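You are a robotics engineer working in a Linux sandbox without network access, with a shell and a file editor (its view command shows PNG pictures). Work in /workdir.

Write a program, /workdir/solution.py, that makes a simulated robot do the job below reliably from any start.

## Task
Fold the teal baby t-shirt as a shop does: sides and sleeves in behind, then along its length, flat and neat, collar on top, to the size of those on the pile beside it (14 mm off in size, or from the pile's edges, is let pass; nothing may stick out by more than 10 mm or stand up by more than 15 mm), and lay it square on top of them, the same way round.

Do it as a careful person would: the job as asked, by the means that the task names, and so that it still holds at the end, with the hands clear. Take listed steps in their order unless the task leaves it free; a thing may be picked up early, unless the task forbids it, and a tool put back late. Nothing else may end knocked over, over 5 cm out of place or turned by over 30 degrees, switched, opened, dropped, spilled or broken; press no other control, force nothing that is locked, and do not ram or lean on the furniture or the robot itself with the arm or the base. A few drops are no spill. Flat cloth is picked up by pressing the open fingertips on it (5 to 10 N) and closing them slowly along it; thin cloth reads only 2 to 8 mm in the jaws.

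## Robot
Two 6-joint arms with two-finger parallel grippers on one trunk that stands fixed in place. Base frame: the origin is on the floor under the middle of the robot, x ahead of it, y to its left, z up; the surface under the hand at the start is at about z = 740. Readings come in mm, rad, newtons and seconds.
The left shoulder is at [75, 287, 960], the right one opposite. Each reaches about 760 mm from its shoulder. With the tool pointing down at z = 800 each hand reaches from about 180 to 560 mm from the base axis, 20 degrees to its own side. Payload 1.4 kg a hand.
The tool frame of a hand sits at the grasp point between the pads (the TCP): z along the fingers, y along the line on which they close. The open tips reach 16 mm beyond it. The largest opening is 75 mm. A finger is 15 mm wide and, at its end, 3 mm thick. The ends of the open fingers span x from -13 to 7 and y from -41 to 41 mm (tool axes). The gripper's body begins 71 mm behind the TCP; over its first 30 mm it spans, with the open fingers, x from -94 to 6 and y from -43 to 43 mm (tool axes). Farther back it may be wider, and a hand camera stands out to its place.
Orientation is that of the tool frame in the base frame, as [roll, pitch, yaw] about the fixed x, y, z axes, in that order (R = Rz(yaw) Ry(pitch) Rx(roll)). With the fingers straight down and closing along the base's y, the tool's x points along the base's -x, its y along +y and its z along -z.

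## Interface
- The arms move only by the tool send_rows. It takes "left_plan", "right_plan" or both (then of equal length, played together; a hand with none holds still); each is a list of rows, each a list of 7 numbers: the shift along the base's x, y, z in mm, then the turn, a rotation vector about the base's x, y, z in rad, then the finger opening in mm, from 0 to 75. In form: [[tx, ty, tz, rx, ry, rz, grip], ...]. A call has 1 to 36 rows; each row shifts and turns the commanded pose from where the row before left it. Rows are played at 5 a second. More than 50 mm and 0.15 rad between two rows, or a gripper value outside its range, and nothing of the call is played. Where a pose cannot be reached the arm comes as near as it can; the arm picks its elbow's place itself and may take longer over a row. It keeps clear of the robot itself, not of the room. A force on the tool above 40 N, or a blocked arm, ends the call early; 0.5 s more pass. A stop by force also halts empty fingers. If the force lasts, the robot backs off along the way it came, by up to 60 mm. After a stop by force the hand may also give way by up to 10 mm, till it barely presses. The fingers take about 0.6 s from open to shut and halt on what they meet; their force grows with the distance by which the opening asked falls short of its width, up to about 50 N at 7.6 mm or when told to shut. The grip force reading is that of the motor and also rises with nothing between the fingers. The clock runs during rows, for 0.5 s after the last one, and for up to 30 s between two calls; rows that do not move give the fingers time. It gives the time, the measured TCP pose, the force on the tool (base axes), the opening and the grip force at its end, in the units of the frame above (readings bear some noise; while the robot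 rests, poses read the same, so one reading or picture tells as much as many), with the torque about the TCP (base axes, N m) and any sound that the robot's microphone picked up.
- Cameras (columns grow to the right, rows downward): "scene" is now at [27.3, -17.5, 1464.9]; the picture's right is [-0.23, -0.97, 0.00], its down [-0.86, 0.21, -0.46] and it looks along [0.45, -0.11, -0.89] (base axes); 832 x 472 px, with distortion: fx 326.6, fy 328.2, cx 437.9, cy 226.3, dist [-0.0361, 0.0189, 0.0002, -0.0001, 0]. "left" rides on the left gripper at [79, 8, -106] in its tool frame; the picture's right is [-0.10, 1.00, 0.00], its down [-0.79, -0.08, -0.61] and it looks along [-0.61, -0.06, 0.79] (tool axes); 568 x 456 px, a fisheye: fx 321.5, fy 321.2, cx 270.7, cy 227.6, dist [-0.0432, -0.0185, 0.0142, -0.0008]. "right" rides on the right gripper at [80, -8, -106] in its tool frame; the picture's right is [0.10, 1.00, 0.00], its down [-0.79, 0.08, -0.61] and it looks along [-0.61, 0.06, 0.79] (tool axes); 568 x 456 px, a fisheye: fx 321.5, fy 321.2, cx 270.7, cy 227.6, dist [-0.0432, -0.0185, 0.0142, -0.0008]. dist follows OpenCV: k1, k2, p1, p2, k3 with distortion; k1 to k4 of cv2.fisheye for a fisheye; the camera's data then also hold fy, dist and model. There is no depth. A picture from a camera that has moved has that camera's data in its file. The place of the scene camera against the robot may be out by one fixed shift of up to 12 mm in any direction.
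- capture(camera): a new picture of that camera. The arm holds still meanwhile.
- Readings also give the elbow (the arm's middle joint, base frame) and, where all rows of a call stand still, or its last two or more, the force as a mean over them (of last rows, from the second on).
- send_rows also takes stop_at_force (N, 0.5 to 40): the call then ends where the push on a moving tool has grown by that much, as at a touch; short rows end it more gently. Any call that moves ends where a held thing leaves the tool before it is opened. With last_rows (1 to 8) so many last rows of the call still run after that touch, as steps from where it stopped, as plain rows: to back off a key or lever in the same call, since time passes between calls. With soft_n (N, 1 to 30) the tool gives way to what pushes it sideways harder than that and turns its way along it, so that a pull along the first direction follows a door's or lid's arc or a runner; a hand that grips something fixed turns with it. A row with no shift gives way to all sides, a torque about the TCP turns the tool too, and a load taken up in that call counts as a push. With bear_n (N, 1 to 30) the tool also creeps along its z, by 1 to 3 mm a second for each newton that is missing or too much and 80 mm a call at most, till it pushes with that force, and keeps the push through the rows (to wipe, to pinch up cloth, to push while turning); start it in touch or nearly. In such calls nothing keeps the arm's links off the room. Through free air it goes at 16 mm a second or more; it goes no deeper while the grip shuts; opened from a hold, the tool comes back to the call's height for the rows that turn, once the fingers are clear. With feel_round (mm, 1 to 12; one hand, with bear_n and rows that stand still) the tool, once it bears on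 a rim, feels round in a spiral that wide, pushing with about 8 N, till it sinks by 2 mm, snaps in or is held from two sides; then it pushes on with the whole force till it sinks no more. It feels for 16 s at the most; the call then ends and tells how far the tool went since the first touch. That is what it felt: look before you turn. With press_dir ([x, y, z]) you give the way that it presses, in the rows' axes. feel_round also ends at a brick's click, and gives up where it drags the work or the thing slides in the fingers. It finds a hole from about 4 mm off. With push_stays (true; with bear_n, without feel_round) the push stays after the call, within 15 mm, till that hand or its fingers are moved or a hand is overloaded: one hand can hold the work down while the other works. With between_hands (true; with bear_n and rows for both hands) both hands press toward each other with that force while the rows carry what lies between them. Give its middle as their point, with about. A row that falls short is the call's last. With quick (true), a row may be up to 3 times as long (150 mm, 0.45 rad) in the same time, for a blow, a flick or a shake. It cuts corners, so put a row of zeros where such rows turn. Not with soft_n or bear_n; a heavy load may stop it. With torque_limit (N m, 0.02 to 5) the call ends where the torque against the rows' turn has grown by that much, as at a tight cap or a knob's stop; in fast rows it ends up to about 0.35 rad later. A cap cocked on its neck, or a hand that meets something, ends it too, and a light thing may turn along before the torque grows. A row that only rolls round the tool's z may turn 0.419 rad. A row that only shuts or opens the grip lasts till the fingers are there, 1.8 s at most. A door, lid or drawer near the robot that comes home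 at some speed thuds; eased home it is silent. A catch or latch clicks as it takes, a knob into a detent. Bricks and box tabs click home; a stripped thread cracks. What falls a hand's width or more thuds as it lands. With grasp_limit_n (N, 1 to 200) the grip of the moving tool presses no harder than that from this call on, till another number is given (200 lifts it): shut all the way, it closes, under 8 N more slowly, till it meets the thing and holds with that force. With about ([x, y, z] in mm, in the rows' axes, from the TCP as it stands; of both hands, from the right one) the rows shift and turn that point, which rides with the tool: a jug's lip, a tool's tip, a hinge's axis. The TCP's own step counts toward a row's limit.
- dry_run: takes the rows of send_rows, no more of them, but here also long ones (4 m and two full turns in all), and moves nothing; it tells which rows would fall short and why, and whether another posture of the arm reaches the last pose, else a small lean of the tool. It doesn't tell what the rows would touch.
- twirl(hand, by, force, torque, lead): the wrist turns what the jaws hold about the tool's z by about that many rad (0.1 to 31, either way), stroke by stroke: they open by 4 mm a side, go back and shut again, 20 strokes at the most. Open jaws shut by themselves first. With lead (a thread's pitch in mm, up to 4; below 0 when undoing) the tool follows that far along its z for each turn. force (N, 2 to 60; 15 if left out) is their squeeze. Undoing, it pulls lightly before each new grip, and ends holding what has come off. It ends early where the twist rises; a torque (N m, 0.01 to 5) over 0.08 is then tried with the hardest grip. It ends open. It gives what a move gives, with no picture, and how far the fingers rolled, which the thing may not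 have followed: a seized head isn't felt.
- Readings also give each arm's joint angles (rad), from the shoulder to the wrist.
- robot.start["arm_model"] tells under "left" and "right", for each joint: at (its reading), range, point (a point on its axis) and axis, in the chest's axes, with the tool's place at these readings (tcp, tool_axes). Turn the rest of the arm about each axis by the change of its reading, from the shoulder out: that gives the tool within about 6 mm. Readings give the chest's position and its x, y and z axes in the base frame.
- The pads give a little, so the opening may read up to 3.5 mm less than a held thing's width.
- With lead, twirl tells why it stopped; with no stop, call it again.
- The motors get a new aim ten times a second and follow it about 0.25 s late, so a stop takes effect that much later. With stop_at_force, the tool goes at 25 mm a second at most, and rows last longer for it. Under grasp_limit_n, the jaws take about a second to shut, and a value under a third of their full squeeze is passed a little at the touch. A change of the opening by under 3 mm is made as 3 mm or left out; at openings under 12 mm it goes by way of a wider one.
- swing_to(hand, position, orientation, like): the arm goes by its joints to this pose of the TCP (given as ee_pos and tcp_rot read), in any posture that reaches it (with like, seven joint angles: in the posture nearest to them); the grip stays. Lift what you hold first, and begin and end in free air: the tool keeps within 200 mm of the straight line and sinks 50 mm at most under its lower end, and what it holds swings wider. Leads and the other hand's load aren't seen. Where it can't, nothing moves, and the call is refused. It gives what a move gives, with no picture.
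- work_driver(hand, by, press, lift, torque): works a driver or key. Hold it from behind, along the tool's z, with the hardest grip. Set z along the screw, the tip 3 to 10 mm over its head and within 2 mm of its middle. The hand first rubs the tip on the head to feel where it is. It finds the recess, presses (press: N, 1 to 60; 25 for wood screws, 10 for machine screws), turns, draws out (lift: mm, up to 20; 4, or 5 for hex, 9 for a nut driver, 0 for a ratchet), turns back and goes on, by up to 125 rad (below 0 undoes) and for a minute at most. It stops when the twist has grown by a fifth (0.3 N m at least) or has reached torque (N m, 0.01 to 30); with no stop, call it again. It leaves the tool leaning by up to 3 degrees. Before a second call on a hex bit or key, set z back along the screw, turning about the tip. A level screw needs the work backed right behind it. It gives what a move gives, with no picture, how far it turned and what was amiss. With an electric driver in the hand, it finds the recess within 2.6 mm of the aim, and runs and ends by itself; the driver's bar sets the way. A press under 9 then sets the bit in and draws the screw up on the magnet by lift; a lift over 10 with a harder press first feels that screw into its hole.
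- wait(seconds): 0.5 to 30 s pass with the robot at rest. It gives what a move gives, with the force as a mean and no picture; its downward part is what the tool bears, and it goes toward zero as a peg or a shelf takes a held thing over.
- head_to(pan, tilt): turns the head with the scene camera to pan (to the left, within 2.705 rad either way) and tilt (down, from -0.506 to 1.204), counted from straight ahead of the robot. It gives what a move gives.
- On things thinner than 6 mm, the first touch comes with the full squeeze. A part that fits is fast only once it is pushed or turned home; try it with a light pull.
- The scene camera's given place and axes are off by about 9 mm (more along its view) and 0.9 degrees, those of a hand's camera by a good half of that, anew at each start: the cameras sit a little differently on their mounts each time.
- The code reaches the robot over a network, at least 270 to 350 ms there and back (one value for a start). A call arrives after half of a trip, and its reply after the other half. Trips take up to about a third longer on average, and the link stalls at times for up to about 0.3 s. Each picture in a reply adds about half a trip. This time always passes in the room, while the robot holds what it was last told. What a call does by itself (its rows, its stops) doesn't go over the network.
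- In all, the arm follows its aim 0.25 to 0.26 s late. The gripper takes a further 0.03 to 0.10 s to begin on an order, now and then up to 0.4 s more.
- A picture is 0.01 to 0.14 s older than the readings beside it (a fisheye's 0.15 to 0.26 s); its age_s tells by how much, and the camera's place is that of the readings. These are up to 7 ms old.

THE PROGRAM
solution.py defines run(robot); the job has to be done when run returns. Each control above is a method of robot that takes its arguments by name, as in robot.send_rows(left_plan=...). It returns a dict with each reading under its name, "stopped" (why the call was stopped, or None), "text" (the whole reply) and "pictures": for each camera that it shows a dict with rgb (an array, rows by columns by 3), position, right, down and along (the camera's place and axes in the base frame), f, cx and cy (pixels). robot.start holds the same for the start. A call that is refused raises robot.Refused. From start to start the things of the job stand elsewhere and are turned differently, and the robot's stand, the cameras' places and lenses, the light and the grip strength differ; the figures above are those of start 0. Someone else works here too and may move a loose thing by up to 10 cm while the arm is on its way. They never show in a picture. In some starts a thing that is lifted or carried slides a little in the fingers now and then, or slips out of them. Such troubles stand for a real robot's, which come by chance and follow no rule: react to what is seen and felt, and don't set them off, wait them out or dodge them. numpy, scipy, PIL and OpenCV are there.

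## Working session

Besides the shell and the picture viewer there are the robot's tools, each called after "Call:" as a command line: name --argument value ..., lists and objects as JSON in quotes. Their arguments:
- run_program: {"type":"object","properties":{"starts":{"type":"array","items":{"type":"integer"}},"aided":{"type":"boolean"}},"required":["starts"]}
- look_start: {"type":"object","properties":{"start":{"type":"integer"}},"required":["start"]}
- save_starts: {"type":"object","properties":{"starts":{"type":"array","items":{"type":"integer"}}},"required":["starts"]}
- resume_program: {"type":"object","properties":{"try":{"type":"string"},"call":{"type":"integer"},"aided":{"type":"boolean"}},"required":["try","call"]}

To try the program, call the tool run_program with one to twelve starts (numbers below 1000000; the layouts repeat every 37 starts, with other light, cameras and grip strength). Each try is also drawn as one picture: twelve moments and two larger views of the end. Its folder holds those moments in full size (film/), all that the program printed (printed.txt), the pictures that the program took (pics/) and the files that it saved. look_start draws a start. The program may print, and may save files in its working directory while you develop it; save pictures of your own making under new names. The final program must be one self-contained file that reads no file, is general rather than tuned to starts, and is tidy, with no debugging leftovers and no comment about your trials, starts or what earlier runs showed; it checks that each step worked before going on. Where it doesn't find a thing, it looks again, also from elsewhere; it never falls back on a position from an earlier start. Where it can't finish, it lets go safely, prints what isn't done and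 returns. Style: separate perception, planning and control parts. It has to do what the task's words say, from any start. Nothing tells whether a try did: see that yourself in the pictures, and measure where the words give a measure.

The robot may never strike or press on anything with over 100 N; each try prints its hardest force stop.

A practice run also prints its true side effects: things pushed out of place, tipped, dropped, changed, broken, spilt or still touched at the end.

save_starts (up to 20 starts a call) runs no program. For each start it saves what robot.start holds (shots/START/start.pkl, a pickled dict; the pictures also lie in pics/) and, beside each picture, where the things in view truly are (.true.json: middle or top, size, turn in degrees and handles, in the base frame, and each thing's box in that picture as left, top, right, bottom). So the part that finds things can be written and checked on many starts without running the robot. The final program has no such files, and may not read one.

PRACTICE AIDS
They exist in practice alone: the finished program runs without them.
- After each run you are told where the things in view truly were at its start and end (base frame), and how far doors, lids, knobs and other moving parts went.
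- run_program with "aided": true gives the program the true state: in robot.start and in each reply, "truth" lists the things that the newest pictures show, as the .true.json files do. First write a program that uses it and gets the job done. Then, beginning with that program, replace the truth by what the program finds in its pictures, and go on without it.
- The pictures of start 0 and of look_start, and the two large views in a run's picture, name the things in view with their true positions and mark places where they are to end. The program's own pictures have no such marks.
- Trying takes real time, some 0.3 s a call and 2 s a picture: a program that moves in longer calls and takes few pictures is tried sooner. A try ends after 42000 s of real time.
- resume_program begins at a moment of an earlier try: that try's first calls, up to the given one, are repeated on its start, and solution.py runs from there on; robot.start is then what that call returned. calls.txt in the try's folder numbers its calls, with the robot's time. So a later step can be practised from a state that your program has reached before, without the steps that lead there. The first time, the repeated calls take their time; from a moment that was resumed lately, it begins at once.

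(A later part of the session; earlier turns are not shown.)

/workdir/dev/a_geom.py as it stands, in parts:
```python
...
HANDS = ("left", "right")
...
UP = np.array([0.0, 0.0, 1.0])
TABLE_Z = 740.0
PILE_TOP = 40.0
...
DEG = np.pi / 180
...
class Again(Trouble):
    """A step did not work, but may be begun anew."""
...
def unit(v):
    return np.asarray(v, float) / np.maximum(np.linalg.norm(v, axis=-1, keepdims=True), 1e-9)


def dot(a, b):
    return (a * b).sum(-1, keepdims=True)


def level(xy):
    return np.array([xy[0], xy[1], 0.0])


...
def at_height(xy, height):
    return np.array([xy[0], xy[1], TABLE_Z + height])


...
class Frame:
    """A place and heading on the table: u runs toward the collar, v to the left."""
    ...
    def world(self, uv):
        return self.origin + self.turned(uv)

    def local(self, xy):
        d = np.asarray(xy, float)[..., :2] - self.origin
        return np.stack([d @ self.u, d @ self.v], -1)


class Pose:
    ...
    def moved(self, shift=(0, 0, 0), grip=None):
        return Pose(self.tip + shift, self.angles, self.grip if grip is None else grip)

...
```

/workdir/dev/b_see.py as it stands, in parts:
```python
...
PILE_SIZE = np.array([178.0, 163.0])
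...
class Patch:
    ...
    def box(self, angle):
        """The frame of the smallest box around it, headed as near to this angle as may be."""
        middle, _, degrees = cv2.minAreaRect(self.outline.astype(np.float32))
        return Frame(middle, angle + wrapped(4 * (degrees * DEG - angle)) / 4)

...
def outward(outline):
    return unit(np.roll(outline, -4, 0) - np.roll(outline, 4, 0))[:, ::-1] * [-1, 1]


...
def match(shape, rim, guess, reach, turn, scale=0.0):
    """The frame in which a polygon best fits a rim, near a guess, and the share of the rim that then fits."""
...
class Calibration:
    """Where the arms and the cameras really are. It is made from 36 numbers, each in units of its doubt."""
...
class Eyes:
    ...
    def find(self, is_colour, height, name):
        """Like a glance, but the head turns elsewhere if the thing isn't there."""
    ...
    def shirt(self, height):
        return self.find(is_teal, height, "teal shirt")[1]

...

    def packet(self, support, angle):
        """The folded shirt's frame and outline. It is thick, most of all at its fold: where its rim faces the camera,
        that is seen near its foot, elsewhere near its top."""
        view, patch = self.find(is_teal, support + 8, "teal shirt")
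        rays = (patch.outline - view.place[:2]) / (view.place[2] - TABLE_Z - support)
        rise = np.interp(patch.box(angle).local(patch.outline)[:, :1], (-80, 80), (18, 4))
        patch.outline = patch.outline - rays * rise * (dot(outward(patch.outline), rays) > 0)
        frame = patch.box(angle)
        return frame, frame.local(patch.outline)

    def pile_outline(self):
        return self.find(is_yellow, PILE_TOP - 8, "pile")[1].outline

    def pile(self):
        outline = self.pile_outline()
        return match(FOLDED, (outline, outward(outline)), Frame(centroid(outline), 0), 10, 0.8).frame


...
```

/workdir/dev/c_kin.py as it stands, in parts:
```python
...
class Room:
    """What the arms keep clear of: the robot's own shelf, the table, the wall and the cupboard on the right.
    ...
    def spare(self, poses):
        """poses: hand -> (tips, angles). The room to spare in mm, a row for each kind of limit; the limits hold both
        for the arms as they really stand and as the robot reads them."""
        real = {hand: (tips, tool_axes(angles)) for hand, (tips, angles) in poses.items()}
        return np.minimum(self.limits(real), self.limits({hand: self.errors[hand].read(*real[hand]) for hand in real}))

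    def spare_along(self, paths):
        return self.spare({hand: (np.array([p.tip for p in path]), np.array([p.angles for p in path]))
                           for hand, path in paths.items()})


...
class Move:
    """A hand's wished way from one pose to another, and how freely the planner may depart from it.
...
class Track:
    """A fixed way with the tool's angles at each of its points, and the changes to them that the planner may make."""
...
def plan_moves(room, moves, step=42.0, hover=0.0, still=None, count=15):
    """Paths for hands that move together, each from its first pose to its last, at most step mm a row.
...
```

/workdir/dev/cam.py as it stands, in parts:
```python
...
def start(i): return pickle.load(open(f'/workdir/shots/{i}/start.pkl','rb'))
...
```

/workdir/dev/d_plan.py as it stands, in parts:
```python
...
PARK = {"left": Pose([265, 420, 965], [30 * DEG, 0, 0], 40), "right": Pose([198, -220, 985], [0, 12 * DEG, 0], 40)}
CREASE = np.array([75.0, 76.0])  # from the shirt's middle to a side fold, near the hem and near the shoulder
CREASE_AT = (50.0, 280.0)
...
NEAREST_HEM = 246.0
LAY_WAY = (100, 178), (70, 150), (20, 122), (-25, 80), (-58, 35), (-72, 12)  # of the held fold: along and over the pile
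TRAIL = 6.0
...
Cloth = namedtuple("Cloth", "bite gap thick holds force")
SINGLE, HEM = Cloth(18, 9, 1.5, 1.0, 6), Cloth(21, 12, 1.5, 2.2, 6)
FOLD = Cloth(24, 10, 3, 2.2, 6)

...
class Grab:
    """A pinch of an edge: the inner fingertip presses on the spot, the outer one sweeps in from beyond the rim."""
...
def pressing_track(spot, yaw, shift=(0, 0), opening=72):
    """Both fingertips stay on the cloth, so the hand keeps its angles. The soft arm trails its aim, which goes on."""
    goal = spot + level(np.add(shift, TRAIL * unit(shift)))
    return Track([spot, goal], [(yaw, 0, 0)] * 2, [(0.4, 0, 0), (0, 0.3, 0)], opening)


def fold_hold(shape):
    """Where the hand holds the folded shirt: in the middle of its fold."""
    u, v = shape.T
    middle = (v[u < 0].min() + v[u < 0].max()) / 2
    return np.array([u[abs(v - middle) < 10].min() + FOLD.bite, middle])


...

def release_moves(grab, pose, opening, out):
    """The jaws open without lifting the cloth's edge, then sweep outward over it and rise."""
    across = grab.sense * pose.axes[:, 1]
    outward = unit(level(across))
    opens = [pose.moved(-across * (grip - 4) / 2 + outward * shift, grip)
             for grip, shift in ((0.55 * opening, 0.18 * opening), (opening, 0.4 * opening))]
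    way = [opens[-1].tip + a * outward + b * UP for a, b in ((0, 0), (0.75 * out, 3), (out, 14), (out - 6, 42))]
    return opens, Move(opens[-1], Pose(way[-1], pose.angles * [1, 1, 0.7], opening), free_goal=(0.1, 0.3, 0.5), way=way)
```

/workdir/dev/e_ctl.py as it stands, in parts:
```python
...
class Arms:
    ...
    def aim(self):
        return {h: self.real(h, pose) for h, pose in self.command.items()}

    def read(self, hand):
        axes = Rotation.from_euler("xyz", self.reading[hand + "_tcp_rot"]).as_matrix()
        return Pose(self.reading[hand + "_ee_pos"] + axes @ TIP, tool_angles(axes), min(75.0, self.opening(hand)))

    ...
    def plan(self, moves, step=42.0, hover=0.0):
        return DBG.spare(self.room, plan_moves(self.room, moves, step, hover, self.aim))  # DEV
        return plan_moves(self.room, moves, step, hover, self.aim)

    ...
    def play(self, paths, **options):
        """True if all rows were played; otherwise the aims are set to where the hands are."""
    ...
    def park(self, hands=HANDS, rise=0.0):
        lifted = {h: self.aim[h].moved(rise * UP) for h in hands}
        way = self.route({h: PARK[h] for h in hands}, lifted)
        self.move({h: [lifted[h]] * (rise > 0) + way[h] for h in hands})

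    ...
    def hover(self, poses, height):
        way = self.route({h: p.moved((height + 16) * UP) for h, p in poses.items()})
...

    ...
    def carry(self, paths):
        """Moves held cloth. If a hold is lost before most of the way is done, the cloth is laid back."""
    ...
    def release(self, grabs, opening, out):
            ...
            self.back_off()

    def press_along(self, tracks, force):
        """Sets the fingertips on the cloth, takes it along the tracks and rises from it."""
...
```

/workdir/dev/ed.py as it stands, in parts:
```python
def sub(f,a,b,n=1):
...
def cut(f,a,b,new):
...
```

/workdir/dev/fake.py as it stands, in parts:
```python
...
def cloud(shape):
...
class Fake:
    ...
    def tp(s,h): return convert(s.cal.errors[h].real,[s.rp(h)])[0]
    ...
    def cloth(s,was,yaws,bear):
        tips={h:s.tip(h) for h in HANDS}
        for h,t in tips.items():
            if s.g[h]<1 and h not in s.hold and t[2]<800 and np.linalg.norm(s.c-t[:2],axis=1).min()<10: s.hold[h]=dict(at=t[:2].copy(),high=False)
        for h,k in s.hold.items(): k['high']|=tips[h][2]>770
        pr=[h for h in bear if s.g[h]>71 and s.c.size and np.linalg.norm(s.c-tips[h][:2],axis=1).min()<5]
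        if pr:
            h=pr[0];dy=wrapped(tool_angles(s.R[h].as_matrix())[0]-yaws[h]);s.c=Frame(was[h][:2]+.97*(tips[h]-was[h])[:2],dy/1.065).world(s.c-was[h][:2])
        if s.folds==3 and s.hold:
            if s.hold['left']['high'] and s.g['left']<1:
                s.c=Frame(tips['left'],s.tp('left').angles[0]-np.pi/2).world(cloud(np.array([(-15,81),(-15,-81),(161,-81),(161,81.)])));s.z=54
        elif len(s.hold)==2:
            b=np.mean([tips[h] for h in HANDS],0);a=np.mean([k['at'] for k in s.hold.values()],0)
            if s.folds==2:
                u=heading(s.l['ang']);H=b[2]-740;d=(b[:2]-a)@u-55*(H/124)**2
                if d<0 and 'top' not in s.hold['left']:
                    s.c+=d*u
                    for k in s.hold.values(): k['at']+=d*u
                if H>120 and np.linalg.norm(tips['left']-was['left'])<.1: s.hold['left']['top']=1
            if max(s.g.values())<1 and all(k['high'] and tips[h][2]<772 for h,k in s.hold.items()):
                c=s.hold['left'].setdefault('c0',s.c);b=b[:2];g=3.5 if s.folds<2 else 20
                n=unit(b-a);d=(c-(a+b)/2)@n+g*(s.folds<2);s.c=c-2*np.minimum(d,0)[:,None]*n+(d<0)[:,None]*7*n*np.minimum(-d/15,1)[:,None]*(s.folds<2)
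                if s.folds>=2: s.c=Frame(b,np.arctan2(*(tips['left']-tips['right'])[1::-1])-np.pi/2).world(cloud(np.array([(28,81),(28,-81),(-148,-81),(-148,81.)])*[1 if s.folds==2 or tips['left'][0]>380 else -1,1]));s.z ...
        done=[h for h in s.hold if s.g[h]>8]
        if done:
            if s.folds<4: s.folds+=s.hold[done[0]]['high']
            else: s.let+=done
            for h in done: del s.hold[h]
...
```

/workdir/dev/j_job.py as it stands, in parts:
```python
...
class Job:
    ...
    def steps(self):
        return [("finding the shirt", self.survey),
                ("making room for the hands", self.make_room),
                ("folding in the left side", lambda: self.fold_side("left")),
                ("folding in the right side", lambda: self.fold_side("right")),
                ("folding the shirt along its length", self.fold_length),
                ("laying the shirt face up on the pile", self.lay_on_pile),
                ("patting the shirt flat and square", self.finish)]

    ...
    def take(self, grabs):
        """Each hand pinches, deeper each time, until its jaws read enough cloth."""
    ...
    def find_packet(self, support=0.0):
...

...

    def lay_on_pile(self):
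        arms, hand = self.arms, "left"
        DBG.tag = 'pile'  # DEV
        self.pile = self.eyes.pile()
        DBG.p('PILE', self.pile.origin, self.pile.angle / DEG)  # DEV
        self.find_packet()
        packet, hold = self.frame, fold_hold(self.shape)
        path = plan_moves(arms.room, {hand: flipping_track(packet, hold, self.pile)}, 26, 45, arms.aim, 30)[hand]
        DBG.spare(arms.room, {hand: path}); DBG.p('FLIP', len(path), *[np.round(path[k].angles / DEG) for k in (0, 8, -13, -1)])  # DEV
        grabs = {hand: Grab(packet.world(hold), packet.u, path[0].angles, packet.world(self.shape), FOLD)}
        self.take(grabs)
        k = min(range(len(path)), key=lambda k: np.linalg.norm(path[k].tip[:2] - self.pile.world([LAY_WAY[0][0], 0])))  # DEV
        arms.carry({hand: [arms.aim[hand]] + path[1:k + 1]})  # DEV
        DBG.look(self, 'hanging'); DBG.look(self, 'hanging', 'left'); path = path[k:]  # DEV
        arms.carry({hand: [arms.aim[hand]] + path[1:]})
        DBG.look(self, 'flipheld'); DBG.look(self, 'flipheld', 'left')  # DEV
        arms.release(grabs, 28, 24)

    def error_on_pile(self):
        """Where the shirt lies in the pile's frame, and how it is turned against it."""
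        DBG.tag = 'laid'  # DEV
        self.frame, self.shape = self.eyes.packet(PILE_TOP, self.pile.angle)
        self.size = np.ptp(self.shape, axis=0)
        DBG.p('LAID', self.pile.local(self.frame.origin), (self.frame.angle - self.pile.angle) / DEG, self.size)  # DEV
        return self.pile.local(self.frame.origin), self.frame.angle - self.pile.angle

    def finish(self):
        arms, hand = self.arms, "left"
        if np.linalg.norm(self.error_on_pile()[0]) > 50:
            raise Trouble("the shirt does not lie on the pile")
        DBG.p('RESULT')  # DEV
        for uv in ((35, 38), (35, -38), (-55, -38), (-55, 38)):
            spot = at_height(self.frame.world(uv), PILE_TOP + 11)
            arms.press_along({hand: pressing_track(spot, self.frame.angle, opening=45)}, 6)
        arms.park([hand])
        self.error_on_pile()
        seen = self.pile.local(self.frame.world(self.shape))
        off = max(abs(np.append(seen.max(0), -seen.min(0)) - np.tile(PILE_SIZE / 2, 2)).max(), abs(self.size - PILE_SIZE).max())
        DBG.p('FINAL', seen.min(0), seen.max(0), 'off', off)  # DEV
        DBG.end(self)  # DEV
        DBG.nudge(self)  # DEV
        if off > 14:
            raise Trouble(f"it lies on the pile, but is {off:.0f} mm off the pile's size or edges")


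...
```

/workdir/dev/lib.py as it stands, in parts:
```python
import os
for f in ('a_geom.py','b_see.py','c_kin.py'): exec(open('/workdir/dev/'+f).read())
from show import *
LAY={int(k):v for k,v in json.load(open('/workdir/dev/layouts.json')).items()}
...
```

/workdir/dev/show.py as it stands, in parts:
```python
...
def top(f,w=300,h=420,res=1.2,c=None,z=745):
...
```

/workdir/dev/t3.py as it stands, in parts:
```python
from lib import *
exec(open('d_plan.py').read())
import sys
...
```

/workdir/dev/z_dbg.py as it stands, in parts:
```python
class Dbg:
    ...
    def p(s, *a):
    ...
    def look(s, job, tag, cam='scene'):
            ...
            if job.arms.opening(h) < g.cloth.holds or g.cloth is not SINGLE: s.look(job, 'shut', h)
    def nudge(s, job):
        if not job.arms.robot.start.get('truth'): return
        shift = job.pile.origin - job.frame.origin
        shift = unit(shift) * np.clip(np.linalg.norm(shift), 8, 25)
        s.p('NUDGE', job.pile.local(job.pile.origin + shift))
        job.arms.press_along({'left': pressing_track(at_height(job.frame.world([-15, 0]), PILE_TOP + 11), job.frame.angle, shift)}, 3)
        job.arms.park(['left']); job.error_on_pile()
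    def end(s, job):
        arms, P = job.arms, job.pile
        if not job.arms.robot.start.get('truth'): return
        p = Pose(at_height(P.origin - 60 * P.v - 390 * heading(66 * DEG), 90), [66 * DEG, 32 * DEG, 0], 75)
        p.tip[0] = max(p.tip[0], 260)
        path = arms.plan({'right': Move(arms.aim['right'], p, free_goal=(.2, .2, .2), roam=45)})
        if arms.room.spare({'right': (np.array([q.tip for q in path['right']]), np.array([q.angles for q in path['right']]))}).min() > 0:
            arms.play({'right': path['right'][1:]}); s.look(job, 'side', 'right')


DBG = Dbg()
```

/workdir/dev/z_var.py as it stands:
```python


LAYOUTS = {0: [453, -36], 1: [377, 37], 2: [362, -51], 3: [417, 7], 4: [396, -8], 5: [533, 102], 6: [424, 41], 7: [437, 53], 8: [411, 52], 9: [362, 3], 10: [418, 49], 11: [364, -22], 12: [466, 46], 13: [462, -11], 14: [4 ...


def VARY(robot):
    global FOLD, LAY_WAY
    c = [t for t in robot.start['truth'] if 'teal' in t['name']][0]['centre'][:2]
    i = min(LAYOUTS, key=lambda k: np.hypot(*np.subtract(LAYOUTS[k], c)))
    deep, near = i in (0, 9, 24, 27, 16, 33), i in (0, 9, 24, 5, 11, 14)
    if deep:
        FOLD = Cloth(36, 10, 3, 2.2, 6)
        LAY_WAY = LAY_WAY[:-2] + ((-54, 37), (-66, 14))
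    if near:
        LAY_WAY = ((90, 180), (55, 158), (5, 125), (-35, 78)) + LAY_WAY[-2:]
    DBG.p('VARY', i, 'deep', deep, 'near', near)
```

```bash
cd /workdir/dev; python3 - <<'E'
from ed import *
f='d_plan.py'
sub(f,"CREASE = np.array([75.0, 76.0])","CREASE = np.array([76.0, 77.0])")
cut(f,"LAY_WAY =","TRAIL =",'''PILE_GAP = 25.0  # between the pile and the folded shirt beside it
BALANCE = -9.0  # of the folded shirt, from its middle
# The way on which the folded shirt's right edge is rolled onto the pile: across the pile, over it, tilt in degrees.
ROLL_WAY = np.array([(-218, 25, 2), (-170, 58, -14), (-105, 72, -28), (-60, 86, -38), (-25, 102, -44), (5, 104, -49),
                     (32, 88, -53), (48, 64, -56), (58, 38, -58), (62, 13, -58)], float)
SCOOP_TILT = 24.0
''')
sub(f,"FOLD = Cloth(24, 10, 3, 2.2, 6)","PACKET = Cloth(30, 10, 0.5, 5.0, 5)")
cut(f,"def fold_hold","def release_moves",'''def beside(pile):
    return Frame(pile.world([0, -PILE_SIZE[1] - PILE_GAP]), pile.angle)


def sliding_track(packet, goal):
    """Two fingertips take the folded shirt to its goal. The last stretch runs to the left, so that the soft arm trails
    its aim in a known way."""
    spot, turn = np.array([BALANCE, 0]), 1.065 * (goal.angle - packet.angle)
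    way = [packet.world(spot), goal.world(spot - [0, 45]), goal.world(spot + [0, TRAIL])]
    angles = [(goal.angle - share * turn, 0, 0) for share in (1, 0.1, 0)]
    return Track([at_height(xy, 5) for xy in way], angles, [(0.15, 0, 0), (0, 0.3, 0)], 72)


def side_hold(shape):
    """Where the hand holds the folded shirt: at its right edge, where it balances."""
    return np.array([BALANCE, shape[abs(shape[:, 0] - BALANCE) < 12, 1].min() + PACKET.bite])


def rolling_track(packet, hold, pile):
    """The folded shirt's right edge is rolled over to the pile's left edge. Its other edge stays on the table until
    the shirt leans, which keeps the folds shut, and slides onto the pile while the hand bears most of the weight.
    The hand leans alike all the way, so that the shirt does not hang askew."""
    astray = pile.local(packet.origin) - pile.local(beside(pile).origin)
    fading = np.interp(ROLL_WAY[:, 0], (-105, 20), (1, 0))[:, None]
    places = pile.world(ROLL_WAY[:, :1] * [0, 1] + [BALANCE, 0] + fading * astray)
    way = ([at_height(packet.world(hold + [0, v]), z) for v, z in ((0, 4), (3, 24))]
           + [at_height(xy, PILE_TOP + z) for xy, z in zip(places, ROLL_WAY[:, 1])])
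    tilts = np.append([SCOOP_TILT, SCOOP_TILT - 6], ROLL_WAY[:, 2])[:, None]
    early, late = np.interp(tilts, (-28, SCOOP_TILT), (0, 1)), np.interp(tilts, (-58, -28), (1, 0))
    angles = (pile.angle + early * (packet.angle - pile.angle)) * [1, 0, 0] + (tilts * UP + [0, 10, 0]) * DEG
    changes = [(0, 18, 0), early * [7, 0, 0], early * [0, 5, 0], early * [0, 0, 2.5], late * [18, -18, 0],
               late * [0, 0, 8], late * [3, 3, 0], (1 - early - late) * [0, 0, 12], (1 - early - late) * [8, 0, 0]]
    return Track(way, angles, [np.multiply(change, DEG) for change in changes], 0)


def drawing_move(held, shift):
    """The held edge is drawn along just over the pile."""
    goal = held.moved(level(shift))
    return Move(held, goal, free_goal=(0.03, 0.03, 0.2), way=[held.tip, held.tip + 8 * UP, goal.tip + 8 * UP, goal.tip])


def pushing_track(pile, inward, rim, goal):
    """Both fingertips, just over the pile, push the shirt's rim inward. rim and goal count from the pile's middle."""
    yaw = pile.angle - 90 * DEG * abs(inward[1])
    way = [at_height(pile.world(-np.multiply(inward, out)), PILE_TOP + 5) for out in (rim + 18, goal + 1)]
    return Track(way, [(yaw, 10 * DEG, 0)] * 2, [(0, 0.3, 0)], 72)


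''')
f='j_job.py'
sub(f,'''                ("laying the shirt face up on the pile", self.lay_on_pile),
''','''                ("laying the shirt face up on the pile", self.lay_on_pile),
''')
cut(f,"    def lay_on_pile(","    def error_on_pile",'''    def bring_alongside(self):
        """Slides the folded shirt until it lies square beside the pile."""
        arms, hand, goal = self.arms, "left", beside(self.pile)
        for slack in (1, 1.5, 2):
            DBG.p('ASTRAY', goal.local(self.frame.origin), (self.frame.angle - goal.angle) / DEG)  # DEV
            if (abs(goal.local(self.frame.origin)) < slack * np.array([4, 12])).all() \\
                    and abs(goal.angle - self.frame.angle) < slack * 3 * DEG:
                return
            arms.press_along({hand: sliding_track(self.frame, goal)}, 4)
            arms.park([hand])
            DBG.tag = 'slid'  # DEV
            self.frame, self.shape = self.eyes.packet(0, goal.angle, self.shape)
        DBG.p('ASTRAY', goal.local(self.frame.origin), (self.frame.angle - goal.angle) / DEG)  # DEV
        if np.linalg.norm(goal.local(self.frame.origin)) > 30:
            raise Again("the folded shirt does not slide under the fingers")

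    def lay_on_pile(self):
        arms, hand = self.arms, "left"
        DBG.tag = 'pile'  # DEV
        self.pile = self.eyes.pile()
        DBG.p('PILE', self.pile.origin, self.pile.angle / DEG)  # DEV
        self.find_packet()
        self.bring_alongside()
        packet, hold = self.frame, side_hold(self.shape)
        path = plan_moves(arms.room, {hand: rolling_track(packet, hold, self.pile)}, 26, 45, arms.aim, 24)[hand]
        DBG.spare(arms.room, {hand: path}); DBG.p('ROLL', len(path), *[np.round((path[k].angles - [self.pile.angle, 0, 0]) / DEG) for k in (0, len(path) // 2, -1)])  # DEV
        grabs = {hand: Grab(packet.world(hold), packet.v, path[0].angles, packet.world(self.shape), PACKET)}
        self.take(grabs)
        arms.carry({hand: [arms.aim[hand]] + path[1:]})
        DBG.tag = 'flipheld'  # DEV
        outline = self.pile.local(self.eyes.shirt(PILE_TOP + 6).outline)
        short = -np.percentile(outline[abs(outline[:, 0]) < 60, 1], 12) - PILE_SIZE[1] / 2
        DBG.p('SHORT', short); DBG.look(self, 'flipheld', 'left')  # DEV
        if short > 3:
            arms.carry(arms.plan({hand: drawing_move(arms.aim[hand], min(short, 30) * self.pile.v)}, 10))
        arms.release(grabs, 30, 26)

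''')
sub(f,"        DBG.nudge(self)  # DEV\n","        DBG.push(self); DBG.nudge(self)  # DEV\n")
f='b_see.py'
cut(f,"    def packet(","    def pile_outline",'''    def packet(self, support, angle, shape=None):
        """The folded shirt's frame and outline. It is thick, most of all at its fold: where its rim faces the camera,
        that is seen near its foot, elsewhere near its top. shape: its known outline, in case some of it is hidden."""
        view, patch = self.find(is_teal, support + 8, "teal shirt")
        rough = patch.box(angle)

        def corrected(points, normals):
            rays = (points - view.place[:2]) / (view.place[2] - TABLE_Z - support)
            rise = np.interp(rough.local(points)[:, :1], (-80, 80), (18, 4))
            return points - rays * rise * (dot(normals, rays) > 0)

        patch.outline = corrected(patch.outline, outward(patch.outline))
        frame = patch.box(angle)
        if shape is not None and len(patch.points) < 0.9 * len(patch.outline):
            return match(shape, (corrected(*patch.rim()), patch.normals), Frame(frame.origin, angle), 40, 0.2).frame, shape
        return frame, frame.local(patch.outline)

''')
f='z_dbg.py'
cut(f,"    def nudge(","    def end(",'''    def push(s, job):
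        if not job.arms.robot.start.get('truth'): return
        arms = job.arms
        for axis in (0, 1):
            off = job.pile.local(job.frame.origin)[axis]
            if abs(off) < 3 or abs(off) > 35: continue
            inward = -np.sign(off) * np.eye(2)[axis]
            uv = job.pile.local(job.frame.world(job.shape)); mid = abs(abs(uv[:, 1 - axis]) - 36) < 6
            rim = (-uv[mid] @ inward).max()
            path = arms.plan({'left': pushing_track(job.pile, inward, rim, rim - abs(off))}, 6, 40)['left']
            s.p('PUSH', inward, off, rim, np.round(path[0].angles / DEG))
            if arms.room.spare_along({'left': path}).min() < 0: continue
            arms.hover({'left': path[0]}, 25)
            arms.play({'left': [path[0].moved(10 * UP)] + path + path[-1:]})
            arms.play({'left': [path[-3].moved(4 * UP), path[0].moved(45 * UP)]})
            arms.park(['left']); job.error_on_pile()
    def nudge(s, job):
        if not job.arms.robot.start.get('truth'): return
        shift = 25 * unit(job.pile.origin - job.frame.origin)
        s.p('NUDGE', job.pile.local(job.pile.origin + shift))
        job.arms.press_along({'left': pressing_track(at_height(job.frame.world([-9, 0]), PILE_TOP + 11), job.frame.angle, shift)}, 2)
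        job.arms.park(['left']); job.error_on_pile()
''')
s=open('z_var.py').read()
s=s[:s.index("def VARY")]+'''def VARY(robot):
    global PACKET, SCOOP_TILT
    c = [t for t in robot.start['truth'] if 'teal' in t['name']][0]['centre'][:2]
    i = min(LAYOUTS, key=lambda k: np.hypot(*np.subtract(LAYOUTS[k], c)))
    if i in (0, 9, 24, 27, 16, 8):
        SCOOP_TILT, PACKET = 33.0, Cloth(34, 10, 0, 5.0, 4)
    else:
        SCOOP_TILT, PACKET = 20.0, Cloth(30, 10, 0.5, 5.0, 6)
    DBG.p('VARY', i, SCOOP_TILT)
'''
open('z_var.py','w').write(s)
sub('fake.py',"s.c=Frame(tips['left'],s.tp('left').angles[0]-np.pi/2).world(cloud(np.array([(-15,81),(-15,-81),(161,-81),(161,81.)])));s.z=54","s.c=Frame(tips['left'],s.l['pang']).world(cloud(np.array([(-78,12),(-78,-150),(96,-150),(96,12.)])));s.z=54")
E
./mk.sh a_geom.py b_see.py c_kin.py d_plan.py e_ctl.py z_dbg.py z_var.py j_job.py; export OMP_NUM_THREADS=1
cat > t8.py <<'E'
"""roll planning on all layouts"""
from lib import *
import sys,time
exec(open('d_plan.py').read())
SCOOP_TILT=float(sys.argv[1])
names=[h[0]+n for h in HANDS for n in('Reach','Furn','Table','Body','Fold')]+['AA','AA','HH']
def sp(room,path):
    a=room.spare_along({'left':path,'right':[PARK['right']]*len(path)});r,j=np.unravel_index(a.argmin(),a.shape);return '%d %s %d/%d'%(round(a.min()),names[r],j,len(path))
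for i,l in sorted(LAY.items()):
    cal=Calibration(np.random.default_rng(i).normal(size=36)*.8);room=Room(l['pivot'][0]+337,l['pivot'][1]+75,cal.errors)
    P=Frame(l['pile'],l['pang']);F=Frame(l['hem'],l['ang']);c=F.world([(452-l['hem'][0]),0]);K0=Frame(c,l['ang']);K=beside(P)
    sl=plan_moves(room,{'left':sliding_track(K0,K)},13,40,PARK)['left']
    path=plan_moves(room,{'left':rolling_track(K,np.array([-9,-50.]),P)},26,45,PARK,24)['left']
    rel=lambda p:np.round((p.angles-[P.angle,0,0])/DEG).astype(int)
    print(i,'slide',sp(room,sl),rel(sl[-1])[:2],'roll',sp(room,path),rel(path[0]),rel(path[len(path)//2]),rel(path[-1]))
E
python3 t8.py 33
```

```text
built
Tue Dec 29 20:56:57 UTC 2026
0 slide 13 lReach 0/16 [0 9] roll 15 lReach 21/22 [ 0 15 33] [ -1  15 -31] [  3  14 -53]
1 slide 16 lReach 0/26 [0 0] roll 7 lBody 0/22 [  5 -12  32] [  0  -4 -24] [-12  14 -26]
2 slide 13 lReach 0/17 [ 0 11] roll 10 lReach 0/22 [-4 35 32] [  0  33 -30] [  0  33 -58]
3 slide 13 lReach 0/18 [0 2] roll 18 lTable 0/22 [ 0 14 33] [  0  14 -30] [  0  14 -57]
4 slide 14 lReach 0/14 [0 4] roll 7 lBody 21/22 [-3 17 32] [  0  15 -30] [  6   8 -56]
5 slide 7 lReach 15/21 [0 4] roll 12 lReach 21/22 [ 0 22 33] [  0  23 -30] [ -5  31 -53]
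6 slide 8 lFurn 16/22 [ 0 14] roll 11 lReach 0/22 [-12  29  31] [  0  26 -30] [  0  26 -58]
7 slide 25 rFurn 0/20 [0 0] roll 14 lTable 0/22 [ 0 27 33] [ -2  26 -30] [ 11  18 -55]
8 slide 28 rReach 0/19 [0 0] roll 17 lTable 0/22 [ 0 20 33] [  0  20 -30] [  1  19 -56]
9 slide 5 lFurn 13/19 [ 0 19] roll 10 lReach 0/22 [-3 36 33] [  0  34 -30] [  0  34 -58]
10 slide 20 lReach 0/18 [0 0] roll 18 lTable 0/22 [ 0 11 33] [  0  11 -30] [  0  12 -58]
11 slide 2 lBody 23/29 [-46  12] roll 6 lBody 0/22 [  9 -14  31] [  0  -7 -26] [ -9   7 -36]
12 slide 29 lReach 0/15 [0 0] roll 18 lTable 0/22 [ 0 12 33] [  0  12 -30] [  0  12 -58]
13 slide 13 lReach 0/20 [0 5] roll 18 lTable 0/22 [ 0 14 33] [  0  14 -30] [  0  14 -57]
14 slide 13 lReach 0/20 [ 0 14] roll 11 lReach 0/22 [-2 30 33] [  0  29 -30] [  0  29 -58]
15 slide 14 lReach 0/18 [ 0 17] roll 12 lReach 0/21 [-11  30  32] [  1  24 -17] [  0  24 -58]
16 slide 36 rReach 0/20 [0 0] roll 8 lTable 0/22 [ 0 39 33] [  1  42 -29] [  9  43 -47]
17 slide 13 lReach 0/19 [0 4] roll 8 lBody 21/22 [-4 16 32] [  0  14 -30] [  0  13 -58]
18 slide 30 rReach 0/24 [0 0] roll 7 lBody 0/22 [ 4  6 33] [  0  10 -29] [  1  15 -42]
19 slide 30 rReach 0/22 [0 0] roll 8 lBody 0/22 [ 1 17 33] [  0  19 -30] [  1  20 -53]
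20 slide 18 lReach 0/15 [0 0] roll 11 lReach 0/22 [-1 20 33] [  0  19 -30] [  0  19 -58]
21 slide 13 lReach 0/21 [ 0 12] roll 18 lTable 0/22 [ 0 10 33] [  0  10 -30] [  0  10 -58]
22 slide 5 lBody 19/25 [-13  19] roll 7 lBody 0/22 [ 5  0 33] [  0   6 -29] [ -5  17 -45]
23 slide 27 rReach 0/18 [0 0] roll 13 lTable 0/22 [ 0 29 33] [  1  29 -27] [  0  33 -52]
24 slide 34 rReach 0/18 [0 0] roll 13 lReach 21/22 [ 0 27 33] [  0  27 -30] [  0  29 -55]
25 slide 13 lReach 0/17 [0 4] roll 11 lReach 0/22 [-2 26 33] [  0  25 -30] [  0  25 -58]
26 slide 26 lReach 0/19 [0 0] roll 18 lTable 0/22 [ 0 11 33] [  0  11 -30] [  0  11 -58]
27 slide 4 lBody 20/21 [10 12] roll 8 lBody 21/22 [-1  4 33] [  0   4 -30] [  0   3 -58]
28 slide 13 lReach 0/20 [0 9] roll 17 lTable 0/22 [ 0 17 33] [  0  17 -30] [  1  17 -57]
29 slide 13 lReach 0/18 [0 4] roll 17 lTable 0/22 [ 0 20 33] [  0  20 -30] [  1  21 -56]
30 slide 9 lReach 14/20 [0 5] roll 8 lTable 0/22 [ 0 37 33] [  0  38 -30] [  0  42 -56]
31 slide 14 lReach 0/19 [ 0 11] roll 18 lTable 0/22 [ 0 14 33] [  0  14 -30] [  0  15 -57]
32 slide 13 lReach 0/16 [0 2] roll 11 lReach 0/22 [-2 24 33] [  0  23 -30] [  0  23 -58]
33 slide 13 lReach 0/17 [-1 23] roll 11 lReach 0/22 [-2 23 33] [  0  23 -30] [  0  23 -58]
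34 slide 13 lReach 0/18 [ 0 15] roll 10 lReach 0/22 [-2 28 32] [  0  27 -30] [  0  27 -58]
35 slide 7 lReach 0/30 [50 -4] roll 3 lBody 0/22 [  0 -17  27] [ -1 -10 -29] [-12   6 -39]
36 slide 25 lReach 0/15 [0 0] roll 18 lTable 0/22 [ 0 16 33] [  0  16 -30] [  0  17 -57]
```

```bash
cd /workdir/dev; ls; wc -l a_geom.py b_see.py c_kin.py d_plan.py e_ctl.py z_dbg.py z_var.py j_job.py; cat j_job.py
```

```text
a_geom.py
all.sh
b_see.py
c_kin.py
cal.pkl
cal.py
cal2.pkl
cal2.py
cal3.py
cal4.pkl
cal4.py
cal5.pkl
cal5.py
cal6.py
cal7.pkl
cal7.py
cal8.py
cam.py
d_plan.py
e_ctl.py
ed.py
fake.py
fit3.py
fit4.py
fitcol.py
fitcol2.py
fres.py
j_job.py
kin.py
layouts.json
lg.sh
lib.py
m.png
m1.png
mk.sh
old2
old3
old4
old5
old6
old7
old_c_kin12.py
old_d_plan12.py
old_exp11.py
old_exp12.py
old_exp8.py
old_exp9.py
s2.py
show.py
six.py
st.py
summ.py
t.py
t2.py
t3.py
t4.py
t5.py
t6.py
t7.py
t8.py
v.py
x_cal.py
x_exp.py
x_pin.py
x_probe.py
x_probe2.py
x_res.py
x_turn.py
z_dbg.py
z_lay.py
z_var.py
  176 a_geom.py
  366 b_see.py
  180 c_kin.py
  212 d_plan.py
  137 e_ctl.py
   74 z_dbg.py
   14 z_var.py
  261 j_job.py
 1420 total


# ----------------------------------------------------------------------------------------------------- the job

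class Job:
    """frame: where the shirt lies. shape: its outline in that frame when it was last seen whole."""

    def __init__(self, robot):
        self.arms, self.eyes = Arms(robot), Eyes(robot)
        self.frame, self.shape = Frame((0, 0), 0), SHIRT
        self.crease = CREASE.copy()
        self.pile = self.size = None

    def steps(self):
        return [("finding the shirt", self.survey),
                ("making room for the hands", self.make_room),
                ("folding in the left side", lambda: self.fold_side("left")),
                ("folding in the right side", lambda: self.fold_side("right")),
                ("folding the shirt along its length", self.fold_length),
                ("laying the shirt face up on the pile", self.lay_on_pile),
                ("patting the shirt flat and square", self.finish)]

    def attempt(self, step):
        for tries_left in (2, 1, 0):
            try:
                return step()
            except Again as reason:
                DBG.p('AGAIN', reason)  # DEV
                if not tries_left:
                    raise Trouble(reason) from reason
                self.arms.back_off()

    # Looking

    def locate(self, height=4):
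        """Finds the shirt as it was last left, wherever it now lies."""
        DBG.tag = 'locate'  # DEV
        patch = self.eyes.shirt(height)
        fit = place_shape(self.shape, patch, self.frame.angle)
        DBG.p('locate', self.frame.local(fit.frame.origin), fit.frame.angle / DEG, round(100 * fit.share))  # DEV
        if fit.share < 0.6:
            raise Trouble("the shirt does not lie as it should")
        self.frame, self.shape = fit.frame, fit.frame.local(patch.outline)
        return patch

    def follow(self, height, unchanged, guess=None, reach=25):
        """Follows the shirt by that part of its rim which has kept its shape, while the arms hide some of it."""
        patch, guess = self.eyes.shirt(height), guess or self.frame
        fit = match(self.shape, patch.rim(unchanged(*guess.local(patch.points).T)), guess, reach, 0.14)
        DBG.p('follow', DBG.tag, self.frame.local(fit.frame.origin), (fit.frame.angle - self.frame.angle) / DEG, round(100 * fit.share))  # DEV
        self.frame = fit.frame if fit.share > 0.6 else guess
        return patch

    def survey(self):
        """Finds the shirt and the table, and from the hands' pictures of the shirt where the hands really are."""
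        arms, eyes = self.arms, self.eyes
        arms.park()
        DBG.tag = 'start'  # DEV
        frame, edges = eyes.flat_shirt()
        arms.room = Room(*edges, arms.room.errors, 30)
        sightings = [eyes.sighting("scene")]
        DBG.tag = 'cal'  # DEV
        for hand in HANDS:
            for lookout in LOOKOUTS:
                path = plan_lookout(arms.room, hand, arms.aim, frame, lookout)
                if path and arms.play({hand: path[1:] + path[-1:] * 2}):
                    sightings.append(eyes.sighting(hand, arms.read(hand)))
            arms.park([hand])
        calibration, share = calibrate(sightings, frame)
        DBG.p('CALIBRATED', len(sightings), round(100 * share), *[e.turns / DEG for e in calibration.errors.values()])  # DEV
        if share < 0.85 or min(sum(s.camera == hand for s in sightings) for hand in HANDS) < 3:
            raise Again("the pictures of the shirt do not agree")
        eyes.calibration = calibration
        DBG.tag = 'start'  # DEV
        self.frame, edges = eyes.flat_shirt()
        arms.room = Room(*edges, calibration.errors)
        DBG.p('room', edges, self.frame.origin, self.frame.angle / DEG)  # DEV

    # Taking hold

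    def take(self, grabs):
        """Each hand pinches, deeper each time, until its jaws read enough cloth."""
        arms, empty = self.arms, grabs
        arms.hover({h: grab.closing()[0] for h, grab in grabs.items()}, 26)
        DBG.tag = 'hover'  # DEV
        if self.eyes.has_moved(is_teal):
            raise Again("the shirt has moved")
        for attempt in range(3):
            if attempt:
                for grab in empty.values():
                    grab.bite_deeper()
                arms.move({h: grab.letting_go(arms.aim[h]) for h, grab in empty.items()})
            arms.pinch(empty)
            DBG.pinched(self, empty, attempt)  # DEV
            empty = {h: grab for h, grab in empty.items()
                     if not grab.cloth.holds * (1 - 0.15 * attempt) <= arms.opening(h) < 18}
            if not empty:
                return
        raise Again("the fingers get no hold of the cloth")

    # Folding

    def fold_side(self, side):
        arms, k = self.arms, SIDE[side]
        self.locate()

        def other_side(u, v):
            return k * v < 45

        loose = self.crease + [5, 8]
        paths = arms.plan(side_moves(side, self.frame, loose), 28, 45)
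        grabs = {h: Grab(self.frame.world(uv), -k * self.frame.v, paths[h][0].angles, self.frame.world(SHIRT), SINGLE)
                 for h, (uv, _) in side_holds(side).items()}
        self.take(grabs)
        DBG.tag = 'pinched'  # DEV
        self.follow(4, other_side)
        arms.carry(arms.plan(side_moves(side, self.frame, loose, arms.aim), 24))
        DBG.tag = 'held'  # DEV
        before = self.frame
        excess = self.follow(4, other_side).crease(self.frame, side) - self.crease
        DBG.p('HELD', side, 'wish', self.crease, 'excess', excess, [arms.opening(h) for h in grabs])  # DEV
        arms.play(arms.plan(tightening_moves(side, before, self.frame, excess, arms.aim), 10))
        arms.release(grabs, 22, 22)
        DBG.tag = 'folded'  # DEV
        patch = self.follow(4, other_side)
        shape, crease = self.frame.local(patch.outline), patch.crease(self.frame, side)
        DBG.p('FOLDED', side, crease, 'max', (k * shape[:, 1]).max())  # DEV
        if (k * shape[:, 1]).max() > 110 or np.isnan(crease).any():
            raise Again("the side has not stayed folded")
        self.shape, self.crease = shape, np.clip(2 * CREASE - crease, CREASE - 6, CREASE + 5)

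    def slide(self, spots, shift, support=0.0):
        """Fingertips press on the cloth at these spots and take it along."""
        arms = self.arms
        arms.press_along({h: pressing_track(at_height(self.frame.world(uv), support + 5), self.frame.angle, shift)
                          for h, uv in spots.items()}, 4)
        arms.park(spots)
        DBG.p('SLID', shift)  # DEV

    def make_room(self):
        """A hem close to the robot leaves the hands no room: the shirt is drawn away by its shoulders."""
        self.locate()
        too_near = min(NEAREST_HEM, self.arms.room.far - 395) - self.frame.world([[0, 70], [0, -70]])[:, 0].min()
        if too_near > 8:
            self.slide({h: (290, SIDE[h] * 85) for h in HANDS}, too_near * self.frame.u)

    def fold_length(self):
        """The hem is lifted, which draws the collar into reach, and laid over to it."""
        arms = self.arms
        patch = self.locate()
        frame = self.frame = match(STRIP, patch.rim(), self.frame, 20, 0.1).frame
        self.shape = frame.local(patch.outline)
        holds = hem_holds(self.shape)
        stances = arms.plan(hem_stances(frame, holds), hover=47)
        grabs = {h: Grab(frame.world(holds[h]), frame.u, stances[h][0].angles, frame.world(self.shape), HEM) for h in HANDS}
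        self.take(grabs)
        holds = {h: frame.local(grab.spot) for h, grab in grabs.items()}
        back = frame.world([HEM.bite, 0])[0] - 255
        tops = {h: at_height(frame.world(uv + [-back, 2 * SIDE[h]]), 124) for h, uv in holds.items()}
        arms.carry(arms.plan(end_lifts(frame, arms.aim, tops), 30))
        DBG.tag = 'drawn'  # DEV
        self.follow(4, lambda u, v: u > 200, Frame(frame.world([-back - 55, 0]), frame.angle), 50)
        goals = {h: np.array([HEM_GOAL - u, v + 4 * SIDE[h]]) for h, (u, v) in holds.items()}
        run = HEM_GOAL / 2 - HEM.bite
        arms.carry(arms.plan(end_lays(self.frame, arms.aim, goals, run, 0.9 * run, 15), 32, 20))
        DBG.look(self, 'hemheld')  # DEV
        arms.release(grabs, 26, 22)
        self.check_packet()

    # Stacking

    def find_packet(self, support=0.0):
        DBG.tag = 'packet'  # DEV
        self.frame, self.shape = self.eyes.packet(support, self.frame.angle)
        self.size = np.ptp(self.shape, axis=0)
        DBG.p('PACKET', self.frame.origin, self.frame.angle / DEG, self.size)  # DEV

    def check_packet(self):
        self.find_packet()
        if abs(self.size - PILE_SIZE).max() > 35:
            raise (Again if self.size[0] > 320 else Trouble)("the shirt has not come out at the size of the pile")

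    def bring_alongside(self):
        """Slides the folded shirt until it lies square beside the pile."""
        arms, hand, goal = self.arms, "left", beside(self.pile)
        for slack in (1, 1.5, 2):
            DBG.p('ASTRAY', goal.local(self.frame.origin), (self.frame.angle - goal.angle) / DEG)  # DEV
            if (abs(goal.local(self.frame.origin)) < slack * np.array([4, 12])).all() \
                    and abs(goal.angle - self.frame.angle) < slack * 3 * DEG:
                return
            arms.press_along({hand: sliding_track(self.frame, goal)}, 4)
            arms.park([hand])
            DBG.tag = 'slid'  # DEV
            self.frame, self.shape = self.eyes.packet(0, goal.angle, self.shape)
        DBG.p('ASTRAY', goal.local(self.frame.origin), (self.frame.angle - goal.angle) / DEG)  # DEV
        if np.linalg.norm(goal.local(self.frame.origin)) > 30:
            raise Again("the folded shirt does not slide under the fingers")

    def lay_on_pile(self):
        arms, hand = self.arms, "left"
        DBG.tag = 'pile'  # DEV
        self.pile = self.eyes.pile()
        DBG.p('PILE', self.pile.origin, self.pile.angle / DEG)  # DEV
        self.find_packet()
        self.bring_alongside()
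        packet, hold = self.frame, side_hold(self.shape)
        path = plan_moves(arms.room, {hand: rolling_track(packet, hold, self.pile)}, 26, 45, arms.aim, 24)[hand]
        DBG.spare(arms.room, {hand: path}); DBG.p('ROLL', len(path), *[np.round((path[k].angles - [self.pile.angle, 0, 0]) / DEG) for k in (0, len(path) // 2, -1)])  # DEV
        grabs = {hand: Grab(packet.world(hold), packet.v, path[0].angles, packet.world(self.shape), PACKET)}
        self.take(grabs)
        arms.carry({hand: [arms.aim[hand]] + path[1:]})
        DBG.tag = 'flipheld'  # DEV
        outline = self.pile.local(self.eyes.shirt(PILE_TOP + 6).outline)
        short = -np.percentile(outline[abs(outline[:, 0]) < 60, 1], 12) - PILE_SIZE[1] / 2
        DBG.p('SHORT', short); DBG.look(self, 'flipheld', 'left')  # DEV
        if short > 3:
            arms.carry(arms.plan({hand: drawing_move(arms.aim[hand], min(short, 30) * self.pile.v)}, 10))
        arms.release(grabs, 30, 26)

    def error_on_pile(self):
        """Where the shirt lies in the pile's frame, and how it is turned against it."""
        DBG.tag = 'laid'  # DEV
        self.frame, self.shape = self.eyes.packet(PILE_TOP, self.pile.angle)
        self.size = np.ptp(self.shape, axis=0)
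        DBG.p('LAID', self.pile.local(self.frame.origin), (self.frame.angle - self.pile.angle) / DEG, self.size)  # DEV
        return self.pile.local(self.frame.origin), self.frame.angle - self.pile.angle

    def finish(self):
        arms, hand = self.arms, "left"
        if np.linalg.norm(self.error_on_pile()[0]) > 50:
            raise Trouble("the shirt does not lie on the pile")
        DBG.p('RESULT')  # DEV
        for uv in ((35, 38), (35, -38), (-55, -38), (-55, 38)):
            spot = at_height(self.frame.world(uv), PILE_TOP + 11)
            arms.press_along({hand: pressing_track(spot, self.frame.angle, opening=45)}, 6)
        arms.park([hand])
        self.error_on_pile()
        seen = self.pile.local(self.frame.world(self.shape))
        off = max(abs(np.append(seen.max(0), -seen.min(0)) - np.tile(PILE_SIZE / 2, 2)).max(), abs(self.size - PILE_SIZE).max())
        DBG.p('FINAL', seen.min(0), seen.max(0), 'off', off)  # DEV
        DBG.end(self)  # DEV
        DBG.push(self); DBG.nudge(self)  # DEV
        if off > 14:
            raise Trouble(f"it lies on the pile, but is {off:.0f} mm off the pile's size or edges")


def run(robot):
    DBG.begin(robot)  # DEV
    job = Job(robot)
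    steps = job.steps()
    for done, (_, step) in enumerate(steps):
        try:
            job.attempt(step)
        except (Trouble, robot.Refused) as reason:
            DBG.p('GIVE UP', reason)  # DEV
            job.arms.back_off()
            print(f"Not done: {', '.join(name for name, _ in steps[done:])} ({reason}).")
            return
        except Exception:  # DEV
            import traceback; DBG.p(traceback.format_exc()); print('crashed'); return  # DEV
    print("The shirt is folded and lies on the pile.")
```

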